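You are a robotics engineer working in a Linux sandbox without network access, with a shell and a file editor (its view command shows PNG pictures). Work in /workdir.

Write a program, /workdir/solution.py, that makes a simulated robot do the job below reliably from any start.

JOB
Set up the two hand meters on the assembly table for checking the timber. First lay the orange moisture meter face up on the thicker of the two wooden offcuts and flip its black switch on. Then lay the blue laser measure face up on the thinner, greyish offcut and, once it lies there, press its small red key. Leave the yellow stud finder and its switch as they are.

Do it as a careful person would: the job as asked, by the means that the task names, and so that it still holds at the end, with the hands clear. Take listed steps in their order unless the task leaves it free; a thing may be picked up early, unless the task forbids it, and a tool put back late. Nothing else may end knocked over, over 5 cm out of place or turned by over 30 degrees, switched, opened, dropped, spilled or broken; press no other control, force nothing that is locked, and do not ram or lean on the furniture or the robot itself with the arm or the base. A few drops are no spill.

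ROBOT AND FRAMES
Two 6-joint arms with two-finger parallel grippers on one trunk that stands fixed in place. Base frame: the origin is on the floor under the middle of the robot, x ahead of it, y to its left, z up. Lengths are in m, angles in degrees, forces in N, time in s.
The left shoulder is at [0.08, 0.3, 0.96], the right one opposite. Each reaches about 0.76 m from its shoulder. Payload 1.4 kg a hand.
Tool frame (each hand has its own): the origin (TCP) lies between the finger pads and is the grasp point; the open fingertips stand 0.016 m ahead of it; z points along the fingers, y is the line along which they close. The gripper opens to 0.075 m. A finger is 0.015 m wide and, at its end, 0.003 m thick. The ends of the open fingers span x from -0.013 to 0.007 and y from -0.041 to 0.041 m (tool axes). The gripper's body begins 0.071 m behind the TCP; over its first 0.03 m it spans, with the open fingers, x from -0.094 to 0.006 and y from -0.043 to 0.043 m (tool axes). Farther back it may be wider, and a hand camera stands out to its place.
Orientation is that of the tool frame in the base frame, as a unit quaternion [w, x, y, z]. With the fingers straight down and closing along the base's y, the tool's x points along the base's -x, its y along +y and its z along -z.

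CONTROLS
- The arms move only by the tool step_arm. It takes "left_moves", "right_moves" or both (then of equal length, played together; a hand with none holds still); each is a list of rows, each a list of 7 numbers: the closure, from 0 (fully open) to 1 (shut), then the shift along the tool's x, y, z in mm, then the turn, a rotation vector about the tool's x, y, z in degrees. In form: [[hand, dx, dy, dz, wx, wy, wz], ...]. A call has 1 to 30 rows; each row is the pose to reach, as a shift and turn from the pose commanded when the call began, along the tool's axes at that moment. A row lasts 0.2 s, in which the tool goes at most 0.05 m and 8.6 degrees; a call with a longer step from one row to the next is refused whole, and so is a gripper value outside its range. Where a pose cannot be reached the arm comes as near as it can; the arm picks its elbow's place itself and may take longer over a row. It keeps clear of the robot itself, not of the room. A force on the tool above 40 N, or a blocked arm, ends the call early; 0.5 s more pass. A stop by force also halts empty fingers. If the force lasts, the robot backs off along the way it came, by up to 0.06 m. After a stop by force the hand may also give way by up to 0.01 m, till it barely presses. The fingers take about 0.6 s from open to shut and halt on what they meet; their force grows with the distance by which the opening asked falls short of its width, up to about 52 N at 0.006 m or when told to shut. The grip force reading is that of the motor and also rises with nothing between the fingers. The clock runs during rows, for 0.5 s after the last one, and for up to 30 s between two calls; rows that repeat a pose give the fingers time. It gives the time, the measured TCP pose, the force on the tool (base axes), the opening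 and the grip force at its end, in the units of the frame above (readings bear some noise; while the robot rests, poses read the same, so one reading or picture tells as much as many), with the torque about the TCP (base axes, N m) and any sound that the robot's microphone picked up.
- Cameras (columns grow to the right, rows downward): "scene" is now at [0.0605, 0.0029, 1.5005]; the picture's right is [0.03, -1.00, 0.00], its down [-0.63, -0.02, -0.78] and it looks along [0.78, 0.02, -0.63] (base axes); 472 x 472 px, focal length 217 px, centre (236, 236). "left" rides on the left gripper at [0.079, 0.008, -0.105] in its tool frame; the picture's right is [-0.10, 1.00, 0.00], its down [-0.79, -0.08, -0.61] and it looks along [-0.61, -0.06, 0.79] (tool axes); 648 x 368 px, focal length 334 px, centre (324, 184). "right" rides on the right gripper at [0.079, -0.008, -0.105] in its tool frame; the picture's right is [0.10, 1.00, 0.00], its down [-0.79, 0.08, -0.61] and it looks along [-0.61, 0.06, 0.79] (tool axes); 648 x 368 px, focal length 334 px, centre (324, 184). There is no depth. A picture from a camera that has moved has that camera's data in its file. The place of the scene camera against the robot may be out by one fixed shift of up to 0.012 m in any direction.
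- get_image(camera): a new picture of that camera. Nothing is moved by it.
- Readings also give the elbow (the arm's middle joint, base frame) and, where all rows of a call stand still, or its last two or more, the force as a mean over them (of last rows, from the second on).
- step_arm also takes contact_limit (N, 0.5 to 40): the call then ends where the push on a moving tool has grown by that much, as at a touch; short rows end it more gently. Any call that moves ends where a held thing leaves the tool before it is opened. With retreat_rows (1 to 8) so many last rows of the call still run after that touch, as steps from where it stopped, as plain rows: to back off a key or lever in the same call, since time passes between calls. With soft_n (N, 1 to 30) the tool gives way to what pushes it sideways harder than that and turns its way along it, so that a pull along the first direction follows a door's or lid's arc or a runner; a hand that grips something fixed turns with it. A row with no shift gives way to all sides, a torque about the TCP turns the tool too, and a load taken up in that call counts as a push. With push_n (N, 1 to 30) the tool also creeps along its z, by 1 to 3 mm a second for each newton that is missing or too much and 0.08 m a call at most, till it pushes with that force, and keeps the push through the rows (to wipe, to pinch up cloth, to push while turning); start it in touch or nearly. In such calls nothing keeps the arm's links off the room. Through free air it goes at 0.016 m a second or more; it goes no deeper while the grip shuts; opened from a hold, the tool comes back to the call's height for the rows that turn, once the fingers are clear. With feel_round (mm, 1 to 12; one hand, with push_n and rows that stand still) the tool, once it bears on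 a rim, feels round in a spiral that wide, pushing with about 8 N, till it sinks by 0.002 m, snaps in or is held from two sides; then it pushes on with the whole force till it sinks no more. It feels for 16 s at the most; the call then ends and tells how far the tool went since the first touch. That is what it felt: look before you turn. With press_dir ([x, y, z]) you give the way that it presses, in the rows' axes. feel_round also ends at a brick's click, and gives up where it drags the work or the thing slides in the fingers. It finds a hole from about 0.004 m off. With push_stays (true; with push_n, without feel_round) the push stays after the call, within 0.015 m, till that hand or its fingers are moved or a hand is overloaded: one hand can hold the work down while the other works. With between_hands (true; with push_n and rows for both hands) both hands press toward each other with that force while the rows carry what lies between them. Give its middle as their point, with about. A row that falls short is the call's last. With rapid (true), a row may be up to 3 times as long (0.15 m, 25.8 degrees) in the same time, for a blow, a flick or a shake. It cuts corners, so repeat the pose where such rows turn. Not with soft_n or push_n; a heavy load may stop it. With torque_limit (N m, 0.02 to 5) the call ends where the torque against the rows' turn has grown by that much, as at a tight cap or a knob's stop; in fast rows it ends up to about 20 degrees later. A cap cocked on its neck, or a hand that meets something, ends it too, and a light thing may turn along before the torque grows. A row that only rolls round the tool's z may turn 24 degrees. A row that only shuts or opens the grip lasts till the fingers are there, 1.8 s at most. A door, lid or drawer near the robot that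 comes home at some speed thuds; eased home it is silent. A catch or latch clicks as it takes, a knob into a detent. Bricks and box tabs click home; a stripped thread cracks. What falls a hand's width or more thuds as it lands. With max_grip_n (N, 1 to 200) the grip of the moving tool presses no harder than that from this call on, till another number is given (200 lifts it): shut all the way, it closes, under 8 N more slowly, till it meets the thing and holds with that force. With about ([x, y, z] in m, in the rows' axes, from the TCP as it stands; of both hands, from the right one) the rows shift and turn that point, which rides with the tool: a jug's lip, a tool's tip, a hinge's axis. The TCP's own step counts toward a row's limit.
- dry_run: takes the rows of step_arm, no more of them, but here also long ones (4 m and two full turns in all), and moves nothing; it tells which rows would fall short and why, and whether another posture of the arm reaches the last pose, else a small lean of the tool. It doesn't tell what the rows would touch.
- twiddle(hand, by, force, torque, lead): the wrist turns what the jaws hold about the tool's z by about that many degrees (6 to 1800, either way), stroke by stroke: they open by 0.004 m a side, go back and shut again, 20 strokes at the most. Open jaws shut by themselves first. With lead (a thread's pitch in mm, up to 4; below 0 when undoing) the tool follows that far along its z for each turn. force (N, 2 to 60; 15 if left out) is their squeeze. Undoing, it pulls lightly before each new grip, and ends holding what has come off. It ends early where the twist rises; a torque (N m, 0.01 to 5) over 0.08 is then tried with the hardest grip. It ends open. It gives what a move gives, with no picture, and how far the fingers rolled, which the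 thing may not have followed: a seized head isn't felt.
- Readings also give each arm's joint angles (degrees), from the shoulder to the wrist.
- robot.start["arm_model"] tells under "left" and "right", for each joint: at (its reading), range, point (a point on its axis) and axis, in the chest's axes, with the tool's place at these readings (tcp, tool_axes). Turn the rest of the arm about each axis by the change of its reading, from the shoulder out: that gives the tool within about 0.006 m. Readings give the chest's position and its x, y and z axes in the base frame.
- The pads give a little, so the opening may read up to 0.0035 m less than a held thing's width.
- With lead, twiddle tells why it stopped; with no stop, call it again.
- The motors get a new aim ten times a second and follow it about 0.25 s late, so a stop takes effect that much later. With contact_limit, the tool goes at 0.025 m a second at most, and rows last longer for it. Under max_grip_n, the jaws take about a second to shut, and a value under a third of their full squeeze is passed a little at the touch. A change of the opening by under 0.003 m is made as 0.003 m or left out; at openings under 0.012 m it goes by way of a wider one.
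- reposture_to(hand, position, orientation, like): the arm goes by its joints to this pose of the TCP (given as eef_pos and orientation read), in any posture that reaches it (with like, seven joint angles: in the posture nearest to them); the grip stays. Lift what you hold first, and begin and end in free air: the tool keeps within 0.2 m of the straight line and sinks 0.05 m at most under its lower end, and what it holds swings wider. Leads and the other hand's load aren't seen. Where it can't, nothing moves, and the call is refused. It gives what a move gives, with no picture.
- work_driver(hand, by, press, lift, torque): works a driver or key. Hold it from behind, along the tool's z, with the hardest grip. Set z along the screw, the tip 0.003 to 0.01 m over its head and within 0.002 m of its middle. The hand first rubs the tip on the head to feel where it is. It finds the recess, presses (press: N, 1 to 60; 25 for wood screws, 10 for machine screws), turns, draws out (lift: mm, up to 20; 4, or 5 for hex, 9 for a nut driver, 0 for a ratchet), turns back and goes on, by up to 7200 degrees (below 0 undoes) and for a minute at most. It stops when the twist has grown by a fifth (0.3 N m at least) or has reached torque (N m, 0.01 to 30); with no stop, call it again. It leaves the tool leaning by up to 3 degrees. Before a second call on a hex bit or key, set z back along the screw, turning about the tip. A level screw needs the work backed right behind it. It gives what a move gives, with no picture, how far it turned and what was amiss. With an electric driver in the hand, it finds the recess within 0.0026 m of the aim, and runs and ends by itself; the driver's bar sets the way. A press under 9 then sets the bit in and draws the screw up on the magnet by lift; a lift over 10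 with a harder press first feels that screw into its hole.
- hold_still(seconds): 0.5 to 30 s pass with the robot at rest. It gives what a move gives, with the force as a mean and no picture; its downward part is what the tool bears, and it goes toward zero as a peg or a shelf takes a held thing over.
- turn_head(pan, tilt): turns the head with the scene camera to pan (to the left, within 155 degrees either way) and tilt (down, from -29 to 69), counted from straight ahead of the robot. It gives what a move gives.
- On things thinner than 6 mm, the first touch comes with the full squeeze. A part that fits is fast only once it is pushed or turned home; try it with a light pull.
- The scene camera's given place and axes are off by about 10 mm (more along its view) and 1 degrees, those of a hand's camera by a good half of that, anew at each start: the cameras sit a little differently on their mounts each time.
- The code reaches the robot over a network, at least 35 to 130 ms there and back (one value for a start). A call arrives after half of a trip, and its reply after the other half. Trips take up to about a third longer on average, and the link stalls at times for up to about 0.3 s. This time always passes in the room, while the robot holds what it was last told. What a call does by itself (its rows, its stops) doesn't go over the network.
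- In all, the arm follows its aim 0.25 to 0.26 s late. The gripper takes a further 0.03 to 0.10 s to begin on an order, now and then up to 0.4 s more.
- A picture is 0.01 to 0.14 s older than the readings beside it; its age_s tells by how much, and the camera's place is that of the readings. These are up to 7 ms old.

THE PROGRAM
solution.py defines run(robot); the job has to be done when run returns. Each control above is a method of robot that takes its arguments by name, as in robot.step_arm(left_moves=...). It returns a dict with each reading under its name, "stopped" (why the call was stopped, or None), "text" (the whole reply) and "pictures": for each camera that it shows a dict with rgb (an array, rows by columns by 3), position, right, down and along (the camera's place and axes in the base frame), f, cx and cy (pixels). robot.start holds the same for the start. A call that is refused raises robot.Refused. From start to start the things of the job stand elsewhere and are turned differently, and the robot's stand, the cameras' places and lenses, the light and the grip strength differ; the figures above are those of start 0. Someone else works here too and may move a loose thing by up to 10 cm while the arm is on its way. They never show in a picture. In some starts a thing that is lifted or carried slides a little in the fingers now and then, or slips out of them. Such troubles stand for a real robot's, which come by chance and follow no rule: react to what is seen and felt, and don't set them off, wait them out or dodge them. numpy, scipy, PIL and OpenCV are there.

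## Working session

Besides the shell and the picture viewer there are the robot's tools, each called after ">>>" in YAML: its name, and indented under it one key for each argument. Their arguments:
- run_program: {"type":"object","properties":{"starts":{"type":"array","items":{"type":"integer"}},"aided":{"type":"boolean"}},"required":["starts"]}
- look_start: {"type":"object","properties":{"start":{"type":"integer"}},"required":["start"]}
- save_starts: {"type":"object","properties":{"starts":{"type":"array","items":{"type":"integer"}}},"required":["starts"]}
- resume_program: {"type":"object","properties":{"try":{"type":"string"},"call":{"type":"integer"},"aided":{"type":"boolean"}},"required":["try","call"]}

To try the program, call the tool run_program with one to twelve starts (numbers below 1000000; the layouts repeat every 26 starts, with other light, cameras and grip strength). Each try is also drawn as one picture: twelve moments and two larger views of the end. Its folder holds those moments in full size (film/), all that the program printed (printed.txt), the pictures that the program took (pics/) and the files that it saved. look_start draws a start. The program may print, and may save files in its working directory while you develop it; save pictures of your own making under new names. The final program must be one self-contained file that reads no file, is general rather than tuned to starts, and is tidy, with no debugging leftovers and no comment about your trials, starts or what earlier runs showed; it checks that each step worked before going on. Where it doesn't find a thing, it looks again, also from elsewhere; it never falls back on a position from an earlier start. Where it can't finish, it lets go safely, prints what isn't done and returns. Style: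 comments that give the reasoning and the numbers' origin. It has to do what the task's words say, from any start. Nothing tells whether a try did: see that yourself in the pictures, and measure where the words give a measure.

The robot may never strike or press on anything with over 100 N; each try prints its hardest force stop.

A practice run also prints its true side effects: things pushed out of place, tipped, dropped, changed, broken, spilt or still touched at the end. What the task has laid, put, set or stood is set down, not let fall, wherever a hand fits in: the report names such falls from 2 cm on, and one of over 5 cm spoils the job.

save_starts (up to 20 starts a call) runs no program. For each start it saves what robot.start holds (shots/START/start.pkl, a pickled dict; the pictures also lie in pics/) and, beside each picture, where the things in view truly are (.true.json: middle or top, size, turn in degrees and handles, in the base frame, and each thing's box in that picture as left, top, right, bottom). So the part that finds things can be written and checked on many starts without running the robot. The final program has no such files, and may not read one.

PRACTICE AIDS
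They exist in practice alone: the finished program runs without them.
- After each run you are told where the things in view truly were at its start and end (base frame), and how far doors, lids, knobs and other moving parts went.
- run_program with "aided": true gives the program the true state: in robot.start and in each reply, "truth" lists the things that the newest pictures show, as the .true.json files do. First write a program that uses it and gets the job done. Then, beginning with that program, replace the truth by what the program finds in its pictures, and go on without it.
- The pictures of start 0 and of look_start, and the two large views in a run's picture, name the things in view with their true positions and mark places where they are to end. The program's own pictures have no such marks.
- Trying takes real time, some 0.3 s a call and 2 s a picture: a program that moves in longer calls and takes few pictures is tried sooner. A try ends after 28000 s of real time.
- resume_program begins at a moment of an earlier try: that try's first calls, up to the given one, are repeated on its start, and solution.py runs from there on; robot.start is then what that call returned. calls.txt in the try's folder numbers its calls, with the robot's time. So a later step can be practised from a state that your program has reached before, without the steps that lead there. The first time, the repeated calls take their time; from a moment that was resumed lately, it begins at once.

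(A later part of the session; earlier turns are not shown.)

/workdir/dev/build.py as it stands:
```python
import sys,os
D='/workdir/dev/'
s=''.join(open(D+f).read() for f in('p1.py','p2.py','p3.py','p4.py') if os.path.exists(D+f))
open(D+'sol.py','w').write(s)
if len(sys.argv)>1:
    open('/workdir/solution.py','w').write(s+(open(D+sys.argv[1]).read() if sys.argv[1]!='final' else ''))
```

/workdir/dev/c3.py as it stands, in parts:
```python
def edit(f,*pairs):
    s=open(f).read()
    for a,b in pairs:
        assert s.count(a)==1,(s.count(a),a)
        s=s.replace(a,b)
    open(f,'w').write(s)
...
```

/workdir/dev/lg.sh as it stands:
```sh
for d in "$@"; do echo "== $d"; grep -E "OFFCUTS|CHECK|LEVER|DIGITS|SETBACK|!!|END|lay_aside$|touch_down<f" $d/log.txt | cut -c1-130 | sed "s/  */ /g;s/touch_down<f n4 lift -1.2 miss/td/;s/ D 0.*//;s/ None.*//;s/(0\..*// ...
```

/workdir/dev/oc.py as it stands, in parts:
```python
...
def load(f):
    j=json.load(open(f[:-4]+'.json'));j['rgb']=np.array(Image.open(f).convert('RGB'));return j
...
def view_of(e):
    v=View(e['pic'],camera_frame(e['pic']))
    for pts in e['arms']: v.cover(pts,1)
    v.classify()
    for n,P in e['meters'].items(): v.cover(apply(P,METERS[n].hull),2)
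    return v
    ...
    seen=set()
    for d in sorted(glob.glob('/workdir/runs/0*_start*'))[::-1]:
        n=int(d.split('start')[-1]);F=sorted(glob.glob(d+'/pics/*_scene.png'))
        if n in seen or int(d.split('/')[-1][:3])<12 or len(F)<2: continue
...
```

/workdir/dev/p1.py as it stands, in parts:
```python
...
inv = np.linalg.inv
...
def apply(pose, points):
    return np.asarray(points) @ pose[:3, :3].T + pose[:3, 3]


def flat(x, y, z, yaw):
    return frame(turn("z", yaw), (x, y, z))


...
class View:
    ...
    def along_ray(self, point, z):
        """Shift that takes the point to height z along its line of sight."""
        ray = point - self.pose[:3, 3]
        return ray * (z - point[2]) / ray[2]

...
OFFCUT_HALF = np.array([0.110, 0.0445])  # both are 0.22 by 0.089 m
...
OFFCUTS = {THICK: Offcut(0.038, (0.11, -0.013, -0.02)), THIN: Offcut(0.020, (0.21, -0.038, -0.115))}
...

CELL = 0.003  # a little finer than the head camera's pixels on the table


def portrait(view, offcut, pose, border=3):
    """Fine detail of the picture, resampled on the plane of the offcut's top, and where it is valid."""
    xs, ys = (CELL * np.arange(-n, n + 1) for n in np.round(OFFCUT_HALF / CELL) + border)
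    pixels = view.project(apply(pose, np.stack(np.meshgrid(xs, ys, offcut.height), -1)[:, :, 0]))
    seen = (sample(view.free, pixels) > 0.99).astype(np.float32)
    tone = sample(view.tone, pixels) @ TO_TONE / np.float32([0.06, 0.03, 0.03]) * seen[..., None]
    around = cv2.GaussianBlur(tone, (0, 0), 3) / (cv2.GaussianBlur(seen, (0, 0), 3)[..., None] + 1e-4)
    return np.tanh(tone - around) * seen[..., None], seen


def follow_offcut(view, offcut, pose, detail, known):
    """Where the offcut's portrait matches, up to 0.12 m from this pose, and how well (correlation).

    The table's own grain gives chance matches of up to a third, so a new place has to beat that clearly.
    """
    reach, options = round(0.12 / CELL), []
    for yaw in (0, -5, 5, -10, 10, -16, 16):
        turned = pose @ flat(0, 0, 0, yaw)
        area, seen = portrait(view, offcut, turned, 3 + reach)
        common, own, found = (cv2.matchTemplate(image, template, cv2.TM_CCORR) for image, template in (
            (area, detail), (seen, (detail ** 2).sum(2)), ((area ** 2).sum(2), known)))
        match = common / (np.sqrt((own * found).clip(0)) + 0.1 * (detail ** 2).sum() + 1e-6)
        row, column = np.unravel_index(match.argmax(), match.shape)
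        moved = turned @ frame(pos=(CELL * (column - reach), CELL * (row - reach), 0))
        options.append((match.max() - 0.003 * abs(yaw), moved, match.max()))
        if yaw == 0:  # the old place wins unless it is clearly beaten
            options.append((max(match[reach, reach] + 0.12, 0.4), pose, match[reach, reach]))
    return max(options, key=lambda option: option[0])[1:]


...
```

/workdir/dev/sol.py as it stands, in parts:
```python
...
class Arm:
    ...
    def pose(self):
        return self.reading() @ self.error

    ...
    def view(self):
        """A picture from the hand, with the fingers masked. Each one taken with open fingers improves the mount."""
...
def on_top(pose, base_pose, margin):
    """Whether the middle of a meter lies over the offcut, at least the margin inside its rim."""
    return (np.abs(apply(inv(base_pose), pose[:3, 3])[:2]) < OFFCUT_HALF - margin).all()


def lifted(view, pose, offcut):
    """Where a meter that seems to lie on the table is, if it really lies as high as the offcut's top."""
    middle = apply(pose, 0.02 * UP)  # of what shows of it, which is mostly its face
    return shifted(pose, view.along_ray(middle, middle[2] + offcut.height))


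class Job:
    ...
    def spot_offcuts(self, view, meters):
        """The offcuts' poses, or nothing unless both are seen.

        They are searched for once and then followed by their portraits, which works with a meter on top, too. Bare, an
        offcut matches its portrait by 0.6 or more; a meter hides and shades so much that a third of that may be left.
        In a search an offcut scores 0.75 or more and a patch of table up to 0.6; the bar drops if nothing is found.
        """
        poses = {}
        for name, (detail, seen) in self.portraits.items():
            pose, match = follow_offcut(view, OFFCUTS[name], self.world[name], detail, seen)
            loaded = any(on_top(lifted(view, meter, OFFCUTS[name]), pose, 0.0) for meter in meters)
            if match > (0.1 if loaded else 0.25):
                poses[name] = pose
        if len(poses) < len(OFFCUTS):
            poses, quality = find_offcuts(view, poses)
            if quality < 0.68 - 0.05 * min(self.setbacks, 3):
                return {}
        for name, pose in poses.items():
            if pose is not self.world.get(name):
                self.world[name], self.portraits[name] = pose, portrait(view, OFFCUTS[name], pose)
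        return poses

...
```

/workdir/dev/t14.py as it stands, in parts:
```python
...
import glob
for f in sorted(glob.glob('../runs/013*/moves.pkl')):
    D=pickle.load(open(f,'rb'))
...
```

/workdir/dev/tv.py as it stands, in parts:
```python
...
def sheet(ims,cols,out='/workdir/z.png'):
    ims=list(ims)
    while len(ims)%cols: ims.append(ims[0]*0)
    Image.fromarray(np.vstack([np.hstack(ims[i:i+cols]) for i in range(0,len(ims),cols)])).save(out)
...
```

```bash
cd /workdir && grep -n "SETBACK" -B32 -A22 runs/040_start272/log.txt | cut -c1-170 | head -120
```

```text
28-      #15 r go<hover n5 lift 1.7 miss [-0.1  0.4 -0.7] D 0.449 gap 47.7
29-      #16 r go<hover n8 lift 1.7 miss [ 2.2 -2.4  2.4] D 0.482 gap 47.7
30-    CHECK #17 q 0.66 [ 0.1 -3.6] (0.647 -0.244 0.900 y2 up 0) 
31-  >> touch_down
32-      #18 r go<touch_down n5 lift 1.7 miss [1.6 0.5 3.1] D 0.478 gap 47.7
33-      #19 r touch_down<f n4 lift -1.2 miss [ 1.4  0.6 11.2] D 0.474 gap 47.7
34-      #20 r relax<release n3 lift 0.0 miss [-0.7 -0.1  0.7] D 0.475 gap 47.7
35-      #21 grip 66 -> 65.5
36-      #22 r go<withdraw n4 lift 0.0 miss [-0.9 -0.3 -2.8] D 0.463 gap 65.5
37-      #23 r travel<park n7 lift 0.0 miss [ 1.3 -1.7  1.9] D 0.426 gap 65.5
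38-      #24 r park<survey n10 lift 0.0 miss [-4.   0.5 -0.7] D 0.393 gap 74.5
39-    follow q 0.44 [0. 0.]
40-    follow q 0.66 [0. 0.]
41-SURVEY #26 shift [ 2.9 16.3  0. ] 
42-   thick (0.647 -0.244 0.900 y2 up 0)  
43-   thin  (0.603 0.192 0.900 y144 up 0)  
44-   moist (0.626 -0.245 0.938 y-177 up 0)  
45-   laser (0.627 0.001 0.900 y-137 up 0)  
46-   stud  (0.763 -0.066 0.900 y179 up 0)  
47-   smoke (0.647 -0.394 0.900 y0 up 0) 
48-      #27 r travel<come_up n15 lift 0.0 miss [1.6 0.9 1.7] D 0.481 gap 74.5
49-    fit #28 q 0.83 seen 1.00 (0.635 -0.253 0.934 y-177 up 3)
50-    fit #28 q 0.83 seen 1.00 (0.635 -0.253 0.934 y-177 up 3)
51-    look (0.633 -0.246 0.938 y-177 up 0)  E [-0.   0.  -6.6] [ 1.4  2.7 -0. ]
52-  LEVER -25.0 None None
53-  >> work_lever
54-      #29 r travel<line_up n5 lift 0.0 miss [ 0.4 -0.9  0.9] D 0.464 gap 74.5
55-    fit #30 q 0.94 seen 0.66 (0.634 -0.244 0.942 y-177 up 1)
56-    look (0.632 -0.245 0.938 y-178 up 0)  E [ -0.  -0. -10.] [1.1 2.5 0. ]
57-      #31 r go<work_lever n2 lift 0.0 miss [1.1 0.1 1.2] D 0.486 gap 34.7
58-      #32 r go<work_lever n4 lift 0.0 miss [4.3 1.1 2.7] D 0.496 gap 34.7
59-      #33 grip 6 -> 5.3
60:SETBACK #33 the fingers did not get the switch  
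61-      #34 r go<withdraw n4 lift 0.0 miss [-1.2  0.4 -2.9] D 0.479 gap 5.3
62-      #35 r travel<park n8 lift 0.0 miss [-1.1 -0.1 -0.3] D 0.424 gap 5.3
63-      #36 r park<survey n10 lift 0.0 miss [-1.3  1.8 -0.8] D 0.394 gap 74.5
64-    follow q 0.61 [0. 0.]
65-    follow q 0.65 [0. 0.]
66-SURVEY #38 shift [ 8.3 16.   0. ] 
67-   thick (0.652 -0.245 0.900 y2 up 0)  
68-   thin  (0.608 0.192 0.900 y144 up 0)  
69-   moist (0.700 -0.240 0.938 y-177 up 0)  
70-   laser (0.632 0.001 0.900 y-138 up 0)  
71-   stud  (0.768 -0.066 0.900 y179 up 0)  
72-   smoke (0.652 -0.395 0.900 y0 up 0) 
73-      #39 r travel<come_up n16 lift 0.0 miss [ 0.7 -1.1 -2.8] D 0.476 gap 74.5
74-    fit #40 q 0.80 seen 1.00 (0.699 -0.244 0.935 y-177 up 1)
75-    fit #40 q 0.80 seen 1.00 (0.699 -0.244 0.935 y-177 up 1)
76-    look (0.698 -0.242 0.938 y-178 up 0)  E [ 0.  -0.  -7.4] [ 1.1  3.2 -0. ]
77-  LEVER -25.0 None None
78-  >> work_lever
79-      #41 r travel<line_up n6 lift 0.0 miss [-0.7  0.7 -1.7] D 0.454 gap 74.5
80-    fit #42 q 0.52 seen 0.70 (0.698 -0.239 0.939 y-178 up 1)
81-    fit #42 q 0.43 seen 0.70 (0.697 -0.230 0.939 y-169 up 2)
82-    look (0.696 -0.240 0.938 y-179 up 0)  E [ 0.   0.  -8.3] [ 1.5  2.2 -0. ]
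```

```bash
cd /workdir/dev && python3 - <<'E'
from c3 import edit
edit('p1.py',('''CELL = 0.003  # a little finer than the head camera's pixels on the table


def portrait(view, offcut, pose, border=3):
    """Fine detail of the picture, resampled on the plane of the offcut's top, and where it is valid."""
    xs, ys = (CELL * np.arange(-n, n + 1) for n in np.round(OFFCUT_HALF / CELL) + border)
''','''CELL = 0.003  # a little finer than the head camera's pixels on the table
BORDER = 18   # cells round the top; seen from the head, the foot lies up to 0.045 m beside it


def top_view(view, offcut, pose, border):
    """Fine detail of the picture, resampled on the plane of the offcut's top, and where it is valid."""
    xs, ys = (CELL * np.arange(-n, n + 1) for n in np.round(OFFCUT_HALF / CELL) + border)
'''),('''    return np.tanh(tone - around) * seen[..., None], seen

''','''    return np.tanh(tone - around) * seen[..., None], seen


def portrait(view, offcut, pose):
    """The top view of the offcut alone. It takes in sides and foot, which stay in sight with a meter on top."""
    detail, seen = top_view(view, offcut, pose, BORDER)
    corners = [point + view.along_ray(point, pose[2, 3] + offcut.height) for point in apply(pose, offcut.hull)]
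    cells = (apply(inv(pose), np.array(corners))[:, :2] + OFFCUT_HALF) / CELL + BORDER
    own = cv2.fillConvexPoly(np.zeros_like(seen), cv2.convexHull(cells.round().astype(np.int32)), 1)
    own = cv2.dilate(own, np.ones((7, 7)))
    return detail * own[..., None], seen * own

'''),('area, seen = portrait(view, offcut, turned, 3 + reach)','area, seen = top_view(view, offcut, turned, BORDER + reach)'))
E
python3 build.py && cp old/v11/p1.py /tmp/oldp1.py && cat > t73.py <<'E'
from oc import *
sys.path.insert(0,'/tmp');import oldp1
R=pickle.load(open('fo.pkl','rb'))
def fol(M,view,offcut,pose,detail,known):
    reach=round(.12/CELL);best=-1
    for yaw in (0,-5,5,-10,10,-16,16):
        turned=pose@flat(0,0,0,yaw)
        area,seen=M.portrait(view,offcut,turned,3+reach) if M is oldp1 else top_view(view,offcut,turned,BORDER+reach)
        common,own,found=(cv2.matchTemplate(i,t,cv2.TM_CCORR) for i,t in((area,detail),(seen,(detail**2).sum(2)),((area**2).sum(2),known)))
        m=common/(np.sqrt((own*found).clip(0))+.1*(detail**2).sum()+1e-6)
        if yaw==0: here=m[reach,reach]
        m[reach-6:reach+7,reach-6:reach+7]=-1
        r,c=np.unravel_index(m.argmax(),m.shape)
        if m.max()>best: best=m.max();at=((c-reach)*3,(r-reach)*3,yaw)
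    return here,best,at
def one(r):
    vs=[view_of(e) for e in r['es']];out=[]
    for n,P in r['poses'].items():
        for e,v in zip(r['es'][1:],vs[1:]):
            ld=any(on_top(lifted(v,m,OFFCUTS[n]),P,0) for m in e['meters'].values())
            out.append((e['id'],n,ld,*[fol(M,v,OFFCUTS[n],P,*M.portrait(vs[0],OFFCUTS[n],P)) for M in(oldp1,sol)]))
    return out
if __name__=='__main__':
    from multiprocessing import Pool
    A=sum(Pool(2).map(one,R,2),[]);pickle.dump(A,open('fo2.pkl','wb'))
    for n in OFFCUTS:
        for ld in(False,True):
            B=[a for a in A if a[1]==n and a[2]==ld]
            for k,t in((3,'old'),(4,'new')):
                print(n,ld,len(B),t,'here',np.percentile([a[k][0] for a in B],[0,3,10,50]),'else',np.percentile([a[k][1] for a in B],[50,90,100]),'margin',np.percentile([a[k][0]-a[k][1] for a in B],[0,3,10,50]))
    for a in A:
        if min(a[3][0]-a[3][1],a[4][0]-a[4][1])<-.05: print(a[0],a[1],a[2],'old %.2f %.2f'%a[3][:2],np.array(a[3][2]),'new %.2f %.2f'%a[4][:2],np.array(a[4][2]))
E
time OMP_NUM_THREADS=1 python3 t73.py
```

```text
thick offcut False 26 old here [0.057 0.153 0.667 0.805] else [0.649 0.72  0.774] margin [-0.362 -0.13   0.073  0.154]
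thick offcut False 26 new here [0.1   0.235 0.673 0.855] else [0.585 0.665 0.686] margin [-0.3   -0.069  0.184  0.234]
thick offcut True 122 old here [-0.03   0.079  0.245  0.522] else [0.398 0.539 0.62 ] margin [-0.409 -0.239 -0.093  0.104]
thick offcut True 122 new here [0.036 0.353 0.501 0.652] else [0.374 0.479 0.569] margin [-0.252  0.059  0.16   0.253]
thin offcut False 75 old here [0.236 0.498 0.619 0.744] else [0.549 0.677 0.708] margin [-0.073  0.054  0.121  0.195]
thin offcut False 75 new here [0.713 0.79  0.81  0.877] else [0.577 0.657 0.693] margin [0.06  0.177 0.21  0.287]
thin offcut True 73 old here [0.135 0.153 0.237 0.487] else [0.445 0.558 0.62 ] margin [-0.213 -0.165 -0.095  0.015]
thin offcut True 73 new here [0.63  0.636 0.659 0.734] else [0.445 0.515 0.581] margin [0.105 0.178 0.219 0.293]
019_start203_267 thin offcut True old 0.35 0.47 [-21  -3   0] new 0.68 0.47 [45 -3  0]
020_start206_114 thin offcut True old 0.25 0.35 [ 15 120   0] new 0.77 0.42 [36  0  0]
021_start210_126 thin offcut True old 0.14 0.36 [27 18  0] new 0.67 0.42 [-21   0   0]
023_start213_021 thick offcut True old -0.03 0.20 [-63  54 -10] new 0.04 0.29 [ 60 -87   5]
023_start213_138 thick offcut False old 0.06 0.42 [-96  36   0] new 0.10 0.40 [-69  39   0]
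023_start214_125 thick offcut True old 0.28 0.35 [63 12 -5] new 0.54 0.28 [57  9 -5]
023_start214_125 thin offcut True old 0.40 0.45 [ 3 21  0] new 0.76 0.45 [-36   0   0]
023_start217_030 thick offcut True old 0.09 0.34 [24 -6  0] new 0.37 0.33 [  0  21 -10]
023_start217_102 thick offcut True old 0.05 0.33 [ 24  18 -10] new 0.33 0.33 [  0  21 -10]
023_start218_134 thin offcut True old 0.20 0.37 [-81   9   5] new 0.66 0.36 [21  3  0]
023_start220_152 thin offcut True old 0.21 0.26 [-57 117   0] new 0.78 0.49 [-51   0   0]
026_start227_185 thin offcut True old 0.31 0.38 [21  6  0] new 0.71 0.43 [21  3  0]
026_start228_186 thin offcut True old 0.38 0.45 [-21  -3   0] new 0.65 0.34 [-69  -3   0]
025_start230_029 thick offcut False old 0.19 0.24 [-51  -9  -5] new 0.28 0.27 [-60   0   0]
025_start230_168 thin offcut True old 0.49 0.56 [-24   3   0] new 0.66 0.56 [36  0  0]
028_start232_033 thin offcut False old 0.24 0.31 [ -9 120   0] new 0.86 0.59 [-48   0   0]
028_start232_126 thin offcut True old 0.14 0.29 [ -9 120   0] new 0.78 0.55 [-30   0   0]
029_start236_145 thin offcut True old 0.25 0.32 [45 15  0] new 0.77 0.46 [-39   0   0]
029_start238_031 thick offcut True old 0.21 0.35 [-21   6   0] new 0.53 0.34 [24  6  0]
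029_start238_105 thick offcut True old 0.23 0.39 [-21   6   0] new 0.55 0.37 [27  3  0]
029_start239_030 thick offcut True old 0.31 0.43 [42 -9  5] new 0.69 0.43 [48 -9  5]
029_start239_104 thick offcut True old 0.27 0.41 [42 -9  5] new 0.67 0.42 [48 -9  5]
029_start240_127 thick offcut True old 0.20 0.32 [90  6 -5] new 0.50 0.25 [-63   9   0]
029_start240_127 thin offcut True old 0.43 0.48 [ 0 21  0] new 0.71 0.45 [-39   0   0]
031_start244_125 thin offcut True old 0.29 0.35 [39  9 -5] new 0.74 0.40 [21  0  0]
030_start246_142 thick offcut True old 0.31 0.38 [48 12 -5] new 0.58 0.31 [-21   0   0]
031_start253_112 thin offcut True old 0.20 0.35 [24  6  0] new 0.66 0.46 [21  3  0]
031_start254_154 thin offcut True old 0.23 0.38 [-21  -6   0] new 0.68 0.44 [21  0  0]
031_start255_152 thin offcut True old 0.46 0.53 [-21  -3   0] new 0.72 0.49 [48 -3  0]
032_start258_131 thin offcut True old 0.23 0.32 [-54  15   5] new 0.63 0.27 [78  6 -5]
032_start259_030 thick offcut True old 0.20 0.38 [-21   6   0] new 0.49 0.36 [-21   6   0]
032_start262_030 thick offcut True old 0.27 0.36 [-33 -12 -10] new 0.57 0.31 [-51   9   5]
032_start264_126 thick offcut True old 0.31 0.40 [45  6  0] new 0.62 0.37 [21  3  0]
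040_start265_030 thick offcut True old 0.06 0.37 [ 39 -12   0] new 0.44 0.32 [54 -9  5]
040_start265_166 thick offcut True old -0.02 0.38 [ 24 -12   0] new 0.40 0.33 [ 54 -12   5]
032_start266_113 thick offcut True old 0.24 0.38 [54  9 -5] new 0.51 0.30 [63  9 -5]
032_start268_107 thick offcut True old 0.31 0.36 [-30  -6  -5] new 0.51 0.35 [-45   9   5]
040_start269_106 thin offcut True old 0.14 0.34 [ 15 120   0] new 0.73 0.47 [-33   0   0]
real	0m48.231s
user	1m25.234s
sys	0m3.314s
```

```bash
cd /workdir/dev && ls ../runs/023_start213/pics/*scene.png ../runs/025_start230/pics/*scene.png | xargs -n1 basename | tr '\n' ' '; sh lg.sh ../runs/023_start213 ../runs/025_start230; cat > t74.py <<'E'
from oc import *
ims=[]
for f in sys.argv[1:]:
    im=load('/workdir/runs/'+f+'_scene.png')['rgb'];im=cv2.resize(im[150:320,110:370],None,fx=1.7,fy=1.7,interpolation=cv2.INTER_CUBIC);cv2.putText(im,f[4:],(5,18),0,.5,(255,0,0),2);ims.append(im)
sheet(ims,3)
E
python3 t74.py $(ls ../runs/023_start213/pics/*scene.png | sed -n '2,4p' | sed 's/..\/runs\///;s/_scene.png//') 023_start213/pics/138 $(ls ../runs/025_start230/pics/*scene.png | sed -n '2,3p' | sed 's/..\/runs\///;s/_scene.png//')
```

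```text
000_scene.png 007_scene.png 021_scene.png 024_scene.png 038_scene.png 061_scene.png 097_scene.png 120_scene.png 138_scene.png 000_scene.png 007_scene.png 029_scene.png 039_scene.png 064_scene.png 095_scene.png 118_scene.png 141_scene.png 148_scene.png 168_scene.png == ../runs/023_start213
 CHECK #15 q 0.26 [ -2.1 -13. ] ; CHECK #40 q 0.78 [0.2 1.2] ; LEVER -25.0; LEVER 25.0; CHECK #88 q 0.68 [15.8 5.6] ; !! 106;END cpu 77;
== ../runs/025_start230
 CHECK #18 q 0.32 [-0.2 24. ] ; #22 r td [ -8.5 -2.7 -14.9]; >> lay_aside;SETBACK #23 there is no free place for the moisture meter T[0.550 -0.006 0.930 y5 t3] T[0.507 0.132 0.914 y10 t0]; CHECK #42 q 0.75 [-0. 1.2] ; #44 r td [0.2 1.1 8.9]; LEVER -25.0; LEVER 24.0;SETBACK #91 injected roll T[0.587 -0.100 0.952 y2 t0] T[0.507 0.132 0.914 y10 t0]; CHECK #106 q 0.60 [ 7.4 -9.4] ; #108 l td [ 2.4 -0.6 9.1];SETBACK #118 the laser measure has been moved T[0.587 -0.100 0.952 y2 t0] T[0.634 0.251 0.934 y40 t0]; !! 132;END cpu 84;
```

View /workdir/z.png

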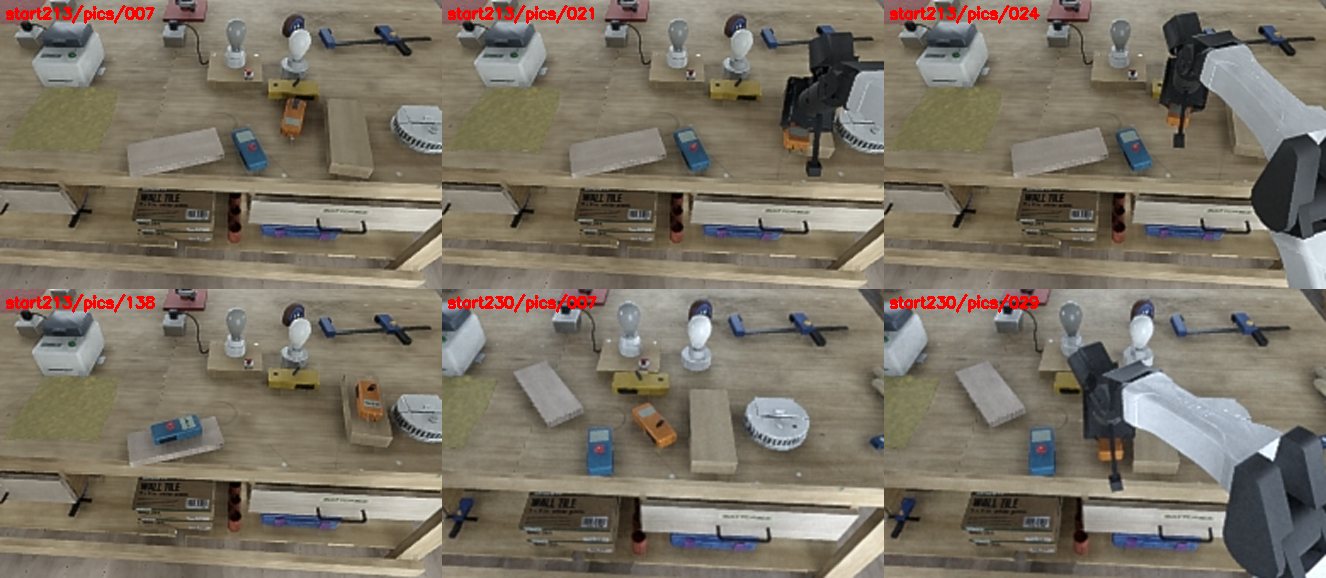

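```bash
cd /workdir/dev && python3 - <<'E'
from c3 import edit
edit('p4.py',('''offcut matches its portrait by 0.6 or more; a meter hides and shades so much that a third of that may be left.''','''offcut matches its portrait by 0.65 or more; a meter hides and shades so much that only half of that may be left.'''),('if match > (0.1 if loaded else 0.25):','if match > (0.15 if loaded else 0.5):'))
E
cat inj_tail.py; (cat dbg.py; echo "KINDS={MOISTURE:['belief'],LASER:['belief']}"; cat inj_tail.py) > inj.py; python3 build.py inj.py; awk 'length>122' sol.py
```

```text
_DONE = set()
_lay = Job.lay_on_offcut
def _inj(self, arm, name, end, grip):
    if name in _DONE: return _lay(self, arm, name, end, grip)
    _DONE.add(name)
    seed = int(abs(self.robot.start['left_ft_force'][0]) * 10 + abs(self.robot.start['right_ft_force'][1]) * 100 + abs(end[0, 3]) * 1e5)
    rng = np.random.default_rng(seed); base = BASES[name]; B = self.world[base]
    kind = KINDS[name][seed % len(KINDS[name])]
    inward = B[:3, 1] * np.sign(B[1, 1]) * (1 if name == MOISTURE else -1)
    near = -B[:3, 0] * np.sign(B[0, 0])
    centre = (B[:3, 3] - (end @ inv(grip))[:3, 3]) * (1, 1, 0)
    _p('INJECT', name, kind)
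    if kind == 'belief':
        sh = inward * rng.uniform(.04, .08) + near * rng.uniform(0, .03)
        self.world[base] = shifted(B, sh); e2 = shifted(end, sh)
        arm.go(raised(e2, HEADROOM), step=.02, lift=METER_WEIGHT)
        return _lay(self, arm, name, e2, grip)
    if kind == 'edge': e2 = shifted(end, inward * rng.uniform(.05, .062))
    if kind == 'end': e2 = shifted(end, centre + near * rng.uniform(.118, .13))
    if kind == 'lean':
        M = end @ inv(grip); sh = inward * rng.uniform(.053, .066)
        e2 = min((shifted(M @ flat(0, 0, 0, a), sh) @ grip for a in (-90, -70, -50, 50, 70, 90)), key=lambda e: arm.strain(e).clip(max=99) + 50 * (clearance(e @ inv(grip), body_points(name), obstacles({k: shifted(v, .03 * UP) for k, v in self.world.items() if k not in (name, base)})) < .005))
        arm.go(shifted(e2, .025 * UP), step=.02, lift=METER_WEIGHT); arm.go(shifted(e2, .003 * UP), step=.005, lift=METER_WEIGHT)
    elif kind == 'roll':
        M = end @ inv(grip); e2 = None
        for s in (1, -1):
            e3 = shifted(M @ about(METERS[name].middle, turn('x', 62 * s)), inward * .11 + UP * (0.04 - OFFCUTS[base].height)) @ grip
            if e2 is None or arm.strain(e3) < arm.strain(e2): e2 = e3
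        arm.go(shifted(e2, .04 * UP), step=.02, lift=METER_WEIGHT); arm.go(e2, step=.01, lift=METER_WEIGHT)
    else: arm.go(shifted(e2, .012 * UP), step=.02, lift=METER_WEIGHT)
    arm.relax(); arm.set_opening(OPEN_GAP); arm.play([arm.aim] * 3)
    raise Setback('injected ' + kind)
Job.lay_on_offcut = _inj
```

>>> run_program:
  starts: [265,239,218,246]
  aided: true

```text
start 265: the program ran to its end; ended at 271 s after 145 calls; force stops 0; side effects: none; picture: runs/041_start265/film.png
truly, at the start (base frame, m): moisture meter middle [0.627, -0.153, 0.914], turned 76.0 degrees; stud offcut middle [0.574, -0.275, 0.919], turned 172.0 degrees; laser measure middle [0.523, -0.04, 0.914], turned -68.0 degrees; floor plank offcut middle [0.508, 0.136, 0.91], turned -72.0 degrees; stud finder middle [0.745, -0.165, 0.915], turned -3.0 degrees; dust cloth middle [0.624, 0.449, 0.902], its own corners [[0.494, 0.566, 0.901], [0.505, 0.327, 0.902], [0.747, 0.337, 0.901], [0.735, 0.572, 0.901]], 100% lying open; smoke detector middle [0.61, -0.472, 0.918], turned -90.0 degrees; smoke detector battery cover middle [0.634, -0.472, 0.939], turned to -0.0 degrees (shut 0.0, open 110.0); magnetic catch middle [0.535, 0.595, 0.68], turned -90.0 degrees; nine volt battery middle [0.571, -0.581, 0.908], turned -70.0 degrees; batteries drawer middle [0.654, -0.3, 0.7], slid to 0.0 (shut 0.0, open 0.34); wood dowel middle [0.554, 0.664, 0.68], turned -85.0 degrees
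truly, at the end (base frame, m): moisture meter middle [0.575, -0.275, 0.952], turned 83.0 degrees; stud offcut middle [0.574, -0.275, 0.919], turned 173.0 degrees; moisture meter switch middle [0.597, -0.277, 0.977], turned to 50.0 degrees (shut 0.0, open 50.0); laser measure middle [0.513, 0.139, 0.934], turned -161.0 degrees; floor plank offcut middle [0.508, 0.136, 0.91], turned -72.0 degrees; laser measure m button middle [0.509, 0.15, 0.952], slid to -0.0 (shut 0.0, open 0.004); stud finder middle [0.745, -0.165, 0.915], turned -3.0 degrees; smoke detector test button middle [0.578, -0.472, 0.94], slid to -0.0 (shut 0.0, open 0.004); nine volt battery middle [0.571, -0.581, 0.908], turned -70.0 degrees; smoke detector middle [0.61, -0.472, 0.918], turned -90.0 degrees; dust cloth middle [0.624, 0.449, 0.902], its own corners [[0.494, 0.566, 0.901], [0.505, 0.327, 0.902], [0.747, 0.337, 0.901], [0.735, 0.572, 0.901]], 100% lying open; smoke detector battery cover middle [0.634, -0.472, 0.939], turned to -0.0 degrees (shut 0.0, open 110.0)
truly, parts that move: smoke detector battery cover turns from 0 (shut) to 110 (open) degrees: -0 at the start, -0 to -0 on the way, -0 at the end; batteries drawer slides from 0 (shut) to 340 (open) mm: 0 at the start, 0 to 0 on the way, 0 at the end; smoke detector test button slides from 0 (shut) to 4 (open) mm: -0 at the start, -0 to -0 on the way, -0 at the end; moisture meter switch turns from 0 (shut) to 50 (open) degrees: -0 at the start, -0 to 50 on the way, 50 at the end; laser measure m button slides from 0 (shut) to 4 (open) mm: -0 at the start, -0 to 4 on the way, -0 at the end; stud finder switch turns from 0 (shut) to 50 (open) degrees: -0 at the start, -0 to -0 on the way, -0 at the end; bulb test board switch turns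 from 0 (shut) to 50 (open) degrees: -0 at the start, -0 to -0 on the way, -0 at the end; tag printer print button slides from 0 (shut) to 4 (open) mm: -0 at the start, -0 to -0 on the way, -0 at the end
Setback: the moisture meter's place was not as it had been seen.
Setback: the laser measure's place was not as it had been seen.

start 239: the program ran to its end; ended at 281 s after 152 calls; force stops 0; side effects: none; picture: runs/041_start239/film.png
truly, at the start (base frame, m): moisture meter middle [0.627, -0.153, 0.914], turned 76.0 degrees; stud offcut middle [0.574, -0.275, 0.919], turned 172.0 degrees; laser measure middle [0.523, -0.04, 0.914], turned -68.0 degrees; floor plank offcut middle [0.508, 0.136, 0.91], turned -72.0 degrees; stud finder middle [0.745, -0.165, 0.915], turned -3.0 degrees; dust cloth middle [0.624, 0.449, 0.902], its own corners [[0.494, 0.566, 0.901], [0.505, 0.327, 0.902], [0.747, 0.337, 0.901], [0.735, 0.572, 0.901]], 100% lying open; smoke detector middle [0.61, -0.472, 0.918], turned -90.0 degrees; smoke detector battery cover middle [0.634, -0.472, 0.939], turned to -0.0 degrees (shut 0.0, open 110.0); batteries drawer middle [0.654, -0.3, 0.7], slid to 0.0 (shut 0.0, open 0.34)
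truly, at the end (base frame, m): moisture meter middle [0.565, -0.272, 0.952], turned 83.0 degrees; stud offcut middle [0.574, -0.275, 0.919], turned 173.0 degrees; moisture meter switch middle [0.587, -0.275, 0.977], turned to 50.0 degrees (shut 0.0, open 50.0); laser measure middle [0.513, 0.135, 0.934], turned -162.0 degrees; floor plank offcut middle [0.508, 0.136, 0.91], turned -72.0 degrees; laser measure m button middle [0.509, 0.147, 0.952], slid to -0.0 (shut 0.0, open 0.004); stud finder middle [0.745, -0.165, 0.915], turned -3.0 degrees; smoke detector test button middle [0.578, -0.472, 0.94], slid to -0.0 (shut 0.0, open 0.004); nine volt battery middle [0.571, -0.581, 0.908], turned -70.0 degrees; smoke detector middle [0.61, -0.472, 0.918], turned -90.0 degrees; dust cloth middle [0.624, 0.449, 0.902], its own corners [[0.494, 0.566, 0.901], [0.505, 0.327, 0.902], [0.747, 0.337, 0.901], [0.735, 0.572, 0.901]], 100% lying open; smoke detector battery cover middle [0.634, -0.472, 0.939], turned to -0.0 degrees (shut 0.0, open 110.0)
truly, parts that move: smoke detector battery cover turns from 0 (shut) to 110 (open) degrees: -0 at the start, -0 to -0 on the way, -0 at the end; batteries drawer slides from 0 (shut) to 340 (open) mm: 0 at the start, 0 to 0 on the way, 0 at the end; moisture meter switch turns from 0 (shut) to 50 (open) degrees: -0 at the start, -0 to 50 on the way, 50 at the end; laser measure m button slides from 0 (shut) to 4 (open) mm: -0 at the start, -0 to 4 on the way, -0 at the end; stud finder switch turns from 0 (shut) to 50 (open) degrees: -0 at the start, -0 to -0 on the way, -0 at the end; bulb test board switch turns from 0 (shut) to 50 (open) degrees: -0 at the start, -0 to -0 on the way, -0 at the end; smoke detector test button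 slides from 0 (shut) to 4 (open) mm: -0 at the start, -0 to -0 on the way, -0 at the end; tag printer print button slides from 0 (shut) to 4 (open) mm: -0 at the start, -0 to -0 on the way, -0 at the end
Setback: the moisture meter is not where it was seen before.
Setback: the moisture meter's place was not as it had been seen.
Setback: the laser measure's place was not as it had been seen.

start 218: the program ran to its end; ended at 312 s after 176 calls; force stops 0; side effects: none; picture: runs/041_start218/film.png
truly, at the start (base frame, m): moisture meter middle [0.617, 0.05, 0.914], turned -90.0 degrees; stud offcut middle [0.617, -0.05, 0.919], turned -177.0 degrees; laser measure middle [0.614, 0.147, 0.914], turned -120.0 degrees; floor plank offcut middle [0.654, 0.31, 0.91], turned -4.0 degrees; stud finder middle [0.757, 0.129, 0.915], turned -21.0 degrees; smoke detector middle [0.66, -0.23, 0.918], turned -90.0 degrees; smoke detector battery cover middle [0.684, -0.23, 0.939], turned to -0.0 degrees (shut 0.0, open 110.0); batteries drawer middle [0.704, -0.15, 0.7], slid to 0.0 (shut 0.0, open 0.34); dust cloth middle [0.674, 0.599, 0.902], its own corners [[0.544, 0.716, 0.901], [0.555, 0.477, 0.902], [0.797, 0.487, 0.901], [0.785, 0.722, 0.901]], 100% lying open; dry cell middle [0.639, 0.028, 0.681], turned -90.0 degrees; work gloves middle [0.773, -0.551, 0.913], turned -2.0 degrees
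truly, at the end (base frame, m): moisture meter middle [0.615, -0.039, 0.952], turned -85.0 degrees; stud offcut middle [0.617, -0.05, 0.919], turned -177.0 degrees; laser measure middle [0.66, 0.309, 0.934], turned -94.0 degrees; floor plank offcut middle [0.654, 0.31, 0.91], turned -4.0 degrees; laser measure m button middle [0.648, 0.31, 0.952], slid to -0.0 (shut 0.0, open 0.004); stud finder middle [0.757, 0.129, 0.915], turned -21.0 degrees; nine volt battery middle [0.621, -0.431, 0.908], turned -70.0 degrees
truly, parts that move: smoke detector battery cover turns from 0 (shut) to 110 (open) degrees: -0 at the start, -0 to -0 on the way, -0 at the end; batteries drawer slides from 0 (shut) to 340 (open) mm: 0 at the start, 0 to 0 on the way, 0 at the end; moisture meter switch turns from 0 (shut) to 50 (open) degrees: -0 at the start, -0 to 50 on the way, 49.9 at the end; laser measure m button slides from 0 (shut) to 4 (open) mm: -0 at the start, -0 to 4 on the way, -0 at the end; stud finder switch turns from 0 (shut) to 50 (open) degrees: -0 at the start, -0 to -0 on the way, -0 at the end; smoke detector test button slides from 0 (shut) to 4 (open) mm: -0 at the start, -0 to -0 on the way, -0 at the end; bulb test board switch turns from 0 (shut) to 50 (open) degrees: -0 at the start, -0 to -0 on the way, -0 at the end; tag printer print button slides from 0 (shut) to 4 (open) mm: -0 at the start, -0 to -0 on the way, -0 at the end

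start 246: the program ran to its end; ended at 318 s after 170 calls; force stops 0; side effects: none; picture: runs/041_start246/film.png
truly, at the start (base frame, m): moisture meter middle [0.559, -0.115, 0.914], turned 87.0 degrees; stud offcut middle [0.65, -0.246, 0.919], turned 3.0 degrees; laser measure middle [0.627, -0.005, 0.914], turned 128.0 degrees; floor plank offcut middle [0.601, 0.184, 0.91], turned -33.0 degrees; stud finder middle [0.771, -0.067, 0.915], turned 90.0 degrees; smoke detector middle [0.66, -0.398, 0.918], turned -90.0 degrees; dust cloth middle [0.674, 0.499, 0.902], its own corners [[0.544, 0.616, 0.901], [0.555, 0.377, 0.902], [0.797, 0.387, 0.901], [0.785, 0.622, 0.901]], 100% lying open; batteries drawer middle [0.704, -0.25, 0.7], slid to 0.0 (shut 0.0, open 0.34)
truly, at the end (base frame, m): moisture meter middle [0.628, -0.245, 0.952], turned 93.0 degrees; stud offcut middle [0.65, -0.246, 0.919], turned 3.0 degrees; laser measure middle [0.601, 0.185, 0.934], turned 59.0 degrees; floor plank offcut middle [0.601, 0.184, 0.91], turned -33.0 degrees; laser measure m button middle [0.611, 0.179, 0.952], slid to -0.0 (shut 0.0, open 0.004); stud finder middle [0.771, -0.067, 0.915], turned 90.0 degrees; nine volt battery middle [0.621, -0.531, 0.908], turned -70.0 degrees; smoke detector test button middle [0.628, -0.398, 0.94], slid to -0.0 (shut 0.0, open 0.004); smoke detector middle [0.66, -0.398, 0.918], turned -90.0 degrees; dust cloth middle [0.674, 0.499, 0.902], its own corners [[0.544, 0.616, 0.901], [0.555, 0.377, 0.902], [0.797, 0.387, 0.901], [0.785, 0.622, 0.901]], 100% lying open; smoke detector battery cover middle [0.684, -0.398, 0.939], turned to -0.0 degrees (shut 0.0, open 110.0)
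truly, parts that move: batteries drawer slides from 0 (shut) to 340 (open) mm: 0 at the start, 0 to 0 on the way, 0 at the end; smoke detector battery cover turns from 0 (shut) to 110 (open) degrees: -0 at the start, -0 to -0 on the way, -0 at the end; moisture meter switch turns from 0 (shut) to 50 (open) degrees: -0 at the start, -0 to 50 on the way, 50 at the end; laser measure m button slides from 0 (shut) to 4 (open) mm: -0 at the start, -0 to 4 on the way, -0 at the end; stud finder switch turns from 0 (shut) to 50 (open) degrees: -0 at the start, -0 to -0 on the way, -0 at the end; bulb test board switch turns from 0 (shut) to 50 (open) degrees: -0 at the start, -0 to -0 on the way, -0 at the end; smoke detector test button slides from 0 (shut) to 4 (open) mm: -0 at the start, -0 to -0 on the way, -0 at the end; tag printer print button slides from 0 (shut) to 4 (open) mm: -0 at the start, -0 to -0 on the way, -0 at the end
Setback: the moisture meter's place was not as it had been seen.
Setback: the laser measure's place was not as it had been seen.
```

```bash
cd /workdir && sh dev/lg.sh runs/041_*; grep -n "SETBACK" -B14 -A12 runs/041_start239/log.txt | cut -c1-190 | head -34; grep -h "follow q" runs/041_*/log.txt | tr -s ' ' | tr '\n' ';'
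```

```text
== runs/041_start218
 OFFCUTS q 1.08 ; CHECK #18 q 0.35 [ 1.8 -23.9] ; #22 l td [ 2.2 -2.6 9.9]; #27 l td [ 2.4 -3.8 6.6]; #31 l td [ 3. -4. 9.1]; CHECK #51 q 0.47 [ 0.2 -2.4] ; #55 r td [1.3 1.7 5.4]; #59 r td [2.2 1.1 6.1]; #64 r td [1.6 2.2 5.7]; LEVER -25.0; LEVER 25.0; CHECK #116 q 0.31 [ 0.9 15.6] ; #120 l td [ 1.4 -0.2 9. ]; #124 l td [ 3.1 -0.1 7.7]; #129 l td [3.2 0.2 8.6]; CHECK #148 q 0.82 [0. 0.] ; #150 l td [ 1.5 -0.5 8.8]; !! 167; !! 168;END cpu 60;
== runs/041_start239
 OFFCUTS q 1.12 ;SETBACK #10 the moisture meter is not where it was seen before T[0.633 -0.091 0.914 y164 t0] T[0.523 -0.040 0.914 y22 t0]; CHECK #27 q 0.34 [-0.2 -1.2] ; #31 r td [-10.8 -1.4 -17.3]; >> lay_aside; #36 r td [4.5 1.6 6.3];SETBACK #39 the moisture meter's place was not as it had been seen T[0.558 -0.169 0.929 y168 t3] T[0.523 -0.040 0.914 y22 t0]; OFFCUTS q 1.05 ; CHECK #53 q 0.67 [-0.9 -7.1] ; #55 r td [2.2 0.5 4.5]; LEVER -24.0; LEVER 25.0; CHECK #96 q 0.30 [18.3 5.7] ; #100 l td [ 6.2 -0.6 7.5]; #104 l td [-3.8 2.5 -8. ]; >> lay_aside; #109 l td [ 7.2 -2.3 10.4];SETBACK #112 the laser measure's place was not as it had been seen T[0.565 -0.272 0.952 y173 t0] T[0.431 0.108 0.919 y-69 t7]; OFFCUTS q 1.23 ; CHECK #126 q 0.62 [3.4 1.1] ; #128 l td [0.4 0.9 3.6]; !! 144;END cpu 55;
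== runs/041_start246
 OFFCUTS q 0.85 ; CHECK #16 q 0.29 [-0.9 16.8] ; #20 r td [ 0.9 -0.5 10.8]; #24 r td [ -9.1 -2. -15.7]; >> lay_aside; #29 r td [ 1.2 -0.1 10.4];SETBACK #32 the moisture meter's place was not as it had been seen T[0.609 -0.156 0.927 y-177 t3] T[0.627 -0.005 0.914 y-142 t0]; OFFCUTS q 0.87 ; CHECK #46 q 0.72 [ 0.3 -6. ] ; #48 r td [0.5 1.3 8.7]; LEVER -25.0; LEVER 25.0; #96 r td [1.8 2.9 8.7]; CHECK #114 q 0.25 [2. 3.] ; #118 l td [0.8 1.1 6.4]; #122 l td [ -6.9 2.9 -11.5]; >> lay_aside; #127 l td [ 0.3 1.1 10.3];SETBACK #130 the laser measure's place was not as it had been seen T[0.628 -0.245 0.952 y-177 t0] T[0.532 0.123 0.916 y150 t2]; OFFCUTS q 1.03 ; CHECK #144 q 0.76 [3.3 5. ] ; #146 l td [ 0. -0.2 4.8]; !! 162;END cpu 62;
== runs/041_start265
 OFFCUTS q 0.83 ; CHECK #16 q 0.23 [-0.7 -6. ] ; #20 r td [ -9.4 0.2 -19.3]; >> lay_aside; #25 r td [2. 0. 8.1];SETBACK #28 the moisture meter's place was not as it had been seen T[0.566 -0.181 0.926 y172 t4] T[0.523 -0.040 0.914 y22 t0]; OFFCUTS q 0.82 ; CHECK #42 q 0.66 [0.6 4.8] ; #44 r td [-0.7 -0.4 3. ]; LEVER -24.0; LEVER 25.0; CHECK #85 q 0.51 [-1.1 -0.4] ; #89 l td [ 5.6 -2. 11.7]; #93 l td [ -6.9 6. -13.5]; >> lay_aside; #98 l td [ 9.3 -0.2 19.4];SETBACK #101 the laser measure's place was not as it had been seen T[0.575 -0.275 0.952 y173 t0] T[0.400 0.105 0.903 y-70 t8]; OFFCUTS q 1.01 ; CHECK #119 q 0.69 [5.7 2. ] ; #121 l td [3. 0.9 4.1]; !! 137;END cpu 50;
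9-   moist (0.632 -0.172 0.900 y165 up 0) T[0.627 -0.153 0.914 y166 t0] 
10-   laser (0.523 -0.053 0.900 y18 up 0) T[0.523 -0.040 0.914 y22 t0] 
11-   stud  (0.736 -0.181 0.900 y87 up 0) T[0.745 -0.165 0.915 y87 t0] 
12-   smoke (0.590 -0.489 0.900 y0 up 0) T[0.610 -0.472 0.918 y0 t0]
13-  plan cost 1.9 right grip [10.  0. 19.] tilt -40 lean 0 skew 0 open 75 goal (0.570 -0.289 0.938 y171 up 0)
14-      #7 r travel<come_up n17 lift 0.0 miss [-0.6  1.4  0.6] D 0.485 gap 75.0
15-    fit #8 q 0.82 seen 1.00 (0.636 -0.153 0.904 y168 up 1)
16-    fit #8 q 0.82 seen 1.00 (0.636 -0.153 0.904 y168 up 1)
17-    look (0.634 -0.151 0.900 y168 up 0) T[0.627 -0.153 0.914 y166 t0] E [ 0.   0.  -3.1] [ 0.9  0.9 -0. ]
18-  plan cost 2.1 right grip [ 0.  0. 19.] tilt -46 lean 0 skew 0 open 75 goal (0.571 -0.268 0.938 y171 up 0)
19-  >> pick
20-      #9 r travel<line_up n6 lift 0.0 miss [-0.2  0.2 -4. ] D 0.456 gap 75.0
21-    fit #10 q 0.06 seen 0.94 (0.634 -0.150 0.899 y166 up 0)
22-    fit #10 q 0.16 seen 0.45 (0.576 -0.093 0.894 y-145 up 0)
23:SETBACK #10 the moisture meter is not where it was seen before T[0.633 -0.091 0.914 y164 t0] T[0.523 -0.040 0.914 y22 t0]
24-      #11 r go<withdraw n4 lift 0.0 miss [ 1.8 -0.4 -1.8] D 0.451 gap 75.0
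25-      #12 r travel<park n8 lift 0.0 miss [-0.1  0.2  0.3] D 0.423 gap 75.0
26-      #13 r park<survey n13 lift 0.0 miss [ 1.1  1.  -0.7] D 0.394 gap 75.0
27-    follow q 0.87 [0. 0.]
28-    follow q 0.90 [0. 0.]
29-SURVEY #15 shift [ 1.9 20.2  0. ] 
30-   thick (0.571 -0.268 0.900 y171 up 0) T[0.574 -0.275 0.919 y172 t0] 
31-   thin  (0.515 0.143 0.900 y107 up 0) T[0.508 0.136 0.910 y-72 t0] 
32-   moist (0.641 -0.089 0.900 y162 up 0) T[0.633 -0.091 0.914 y164 t0] 
33-   laser (0.525 -0.033 0.900 y18 up 0) T[0.523 -0.040 0.914 y22 t0] 
34-   stud  (0.738 -0.161 0.900 y-85 up 0) T[0.745 -0.165 0.915 y87 t0] 
35-   smoke (0.591 -0.468 0.900 y0 up 0) T[0.610 -0.472 0.918 y0 t0]
--
57-      #29 r go<hover n2 lift 1.7 miss [ 0.5  2.4 -0.9] D 0.439 gap 48.2
58-  >> touch_down
59-      #30 r go<touch_down n5 lift 1.7 miss [-0.7 -0.1 -2.9] D 0.435 gap 48.2
60-      #31 r touch_down<f n4 lift -1.2 miss [-10.8  -1.4 -17.3] D 0.428 gap 48.2
61-  >> lay_aside
62-    follow q 0.43 [  0.7 -76. ]
 follow q 0.75 [ 27.8 -49. ]; follow q 0.89 [0. 0.]; follow q 0.80 [0. 0.]; follow q 0.90 [0. 0.]; follow q 0.82 [0. 0.]; follow q 0.90 [0. 0.]; follow q 0.81 [0. 0.]; follow q 0.79 [29.4 43.5]; follow q 0.81 [0. 0.]; follow q 0.74 [0. 0.]; follow q 0.81 [0. 0.]; follow q 0.74 [0. 0.]; follow q 0.87 [0. 0.]; follow q 0.90 [0. 0.]; follow q 0.43 [ 0.7 -76. ]; follow q 0.90 [0. 0.]; follow q 0.90 [0. 0.]; follow q 0.74 [0. 0.]; follow q 0.90 [0. 0.]; follow q 0.73 [0. 0.]; follow q 0.49 [46.7 11.5]; follow q 0.73 [0. 0.]; follow q 0.72 [0. 0.]; follow q 0.83 [0. 0.]; follow q 0.73 [0. 0.]; follow q 0.83 [0. 0.]; follow q 0.04 [0. 0.]; follow q 0.86 [0. 0.]; follow q 0.87 [0. 0.]; follow q 0.65 [0. 0.]; follow q 0.87 [0. 0.]; follow q 0.65 [0. 0.]; follow q 0.87 [0. 0.]; follow q 0.65 [0. 0.];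 follow q -0.01 [0. 0.]; follow q 0.65 [0. 0.]; follow q 0.66 [0. 0.]; follow q 0.81 [0. 0.]; follow q 0.66 [0. 0.]; follow q 0.81 [0. 0.]; follow q 0.18 [0. 0.]; follow q 0.80 [0. 0.]; follow q 0.80 [0. 0.]; follow q 0.54 [0. 0.]; follow q 0.81 [0. 0.]; follow q 0.58 [0. 0.]; follow q 0.63 [68.1 14.2]; follow q 0.57 [0. 0.]; follow q 0.56 [0. 0.]; follow q 0.70 [0. 0.]; follow q 0.59 [0. 0.]; follow q 0.71 [0. 0.];
```

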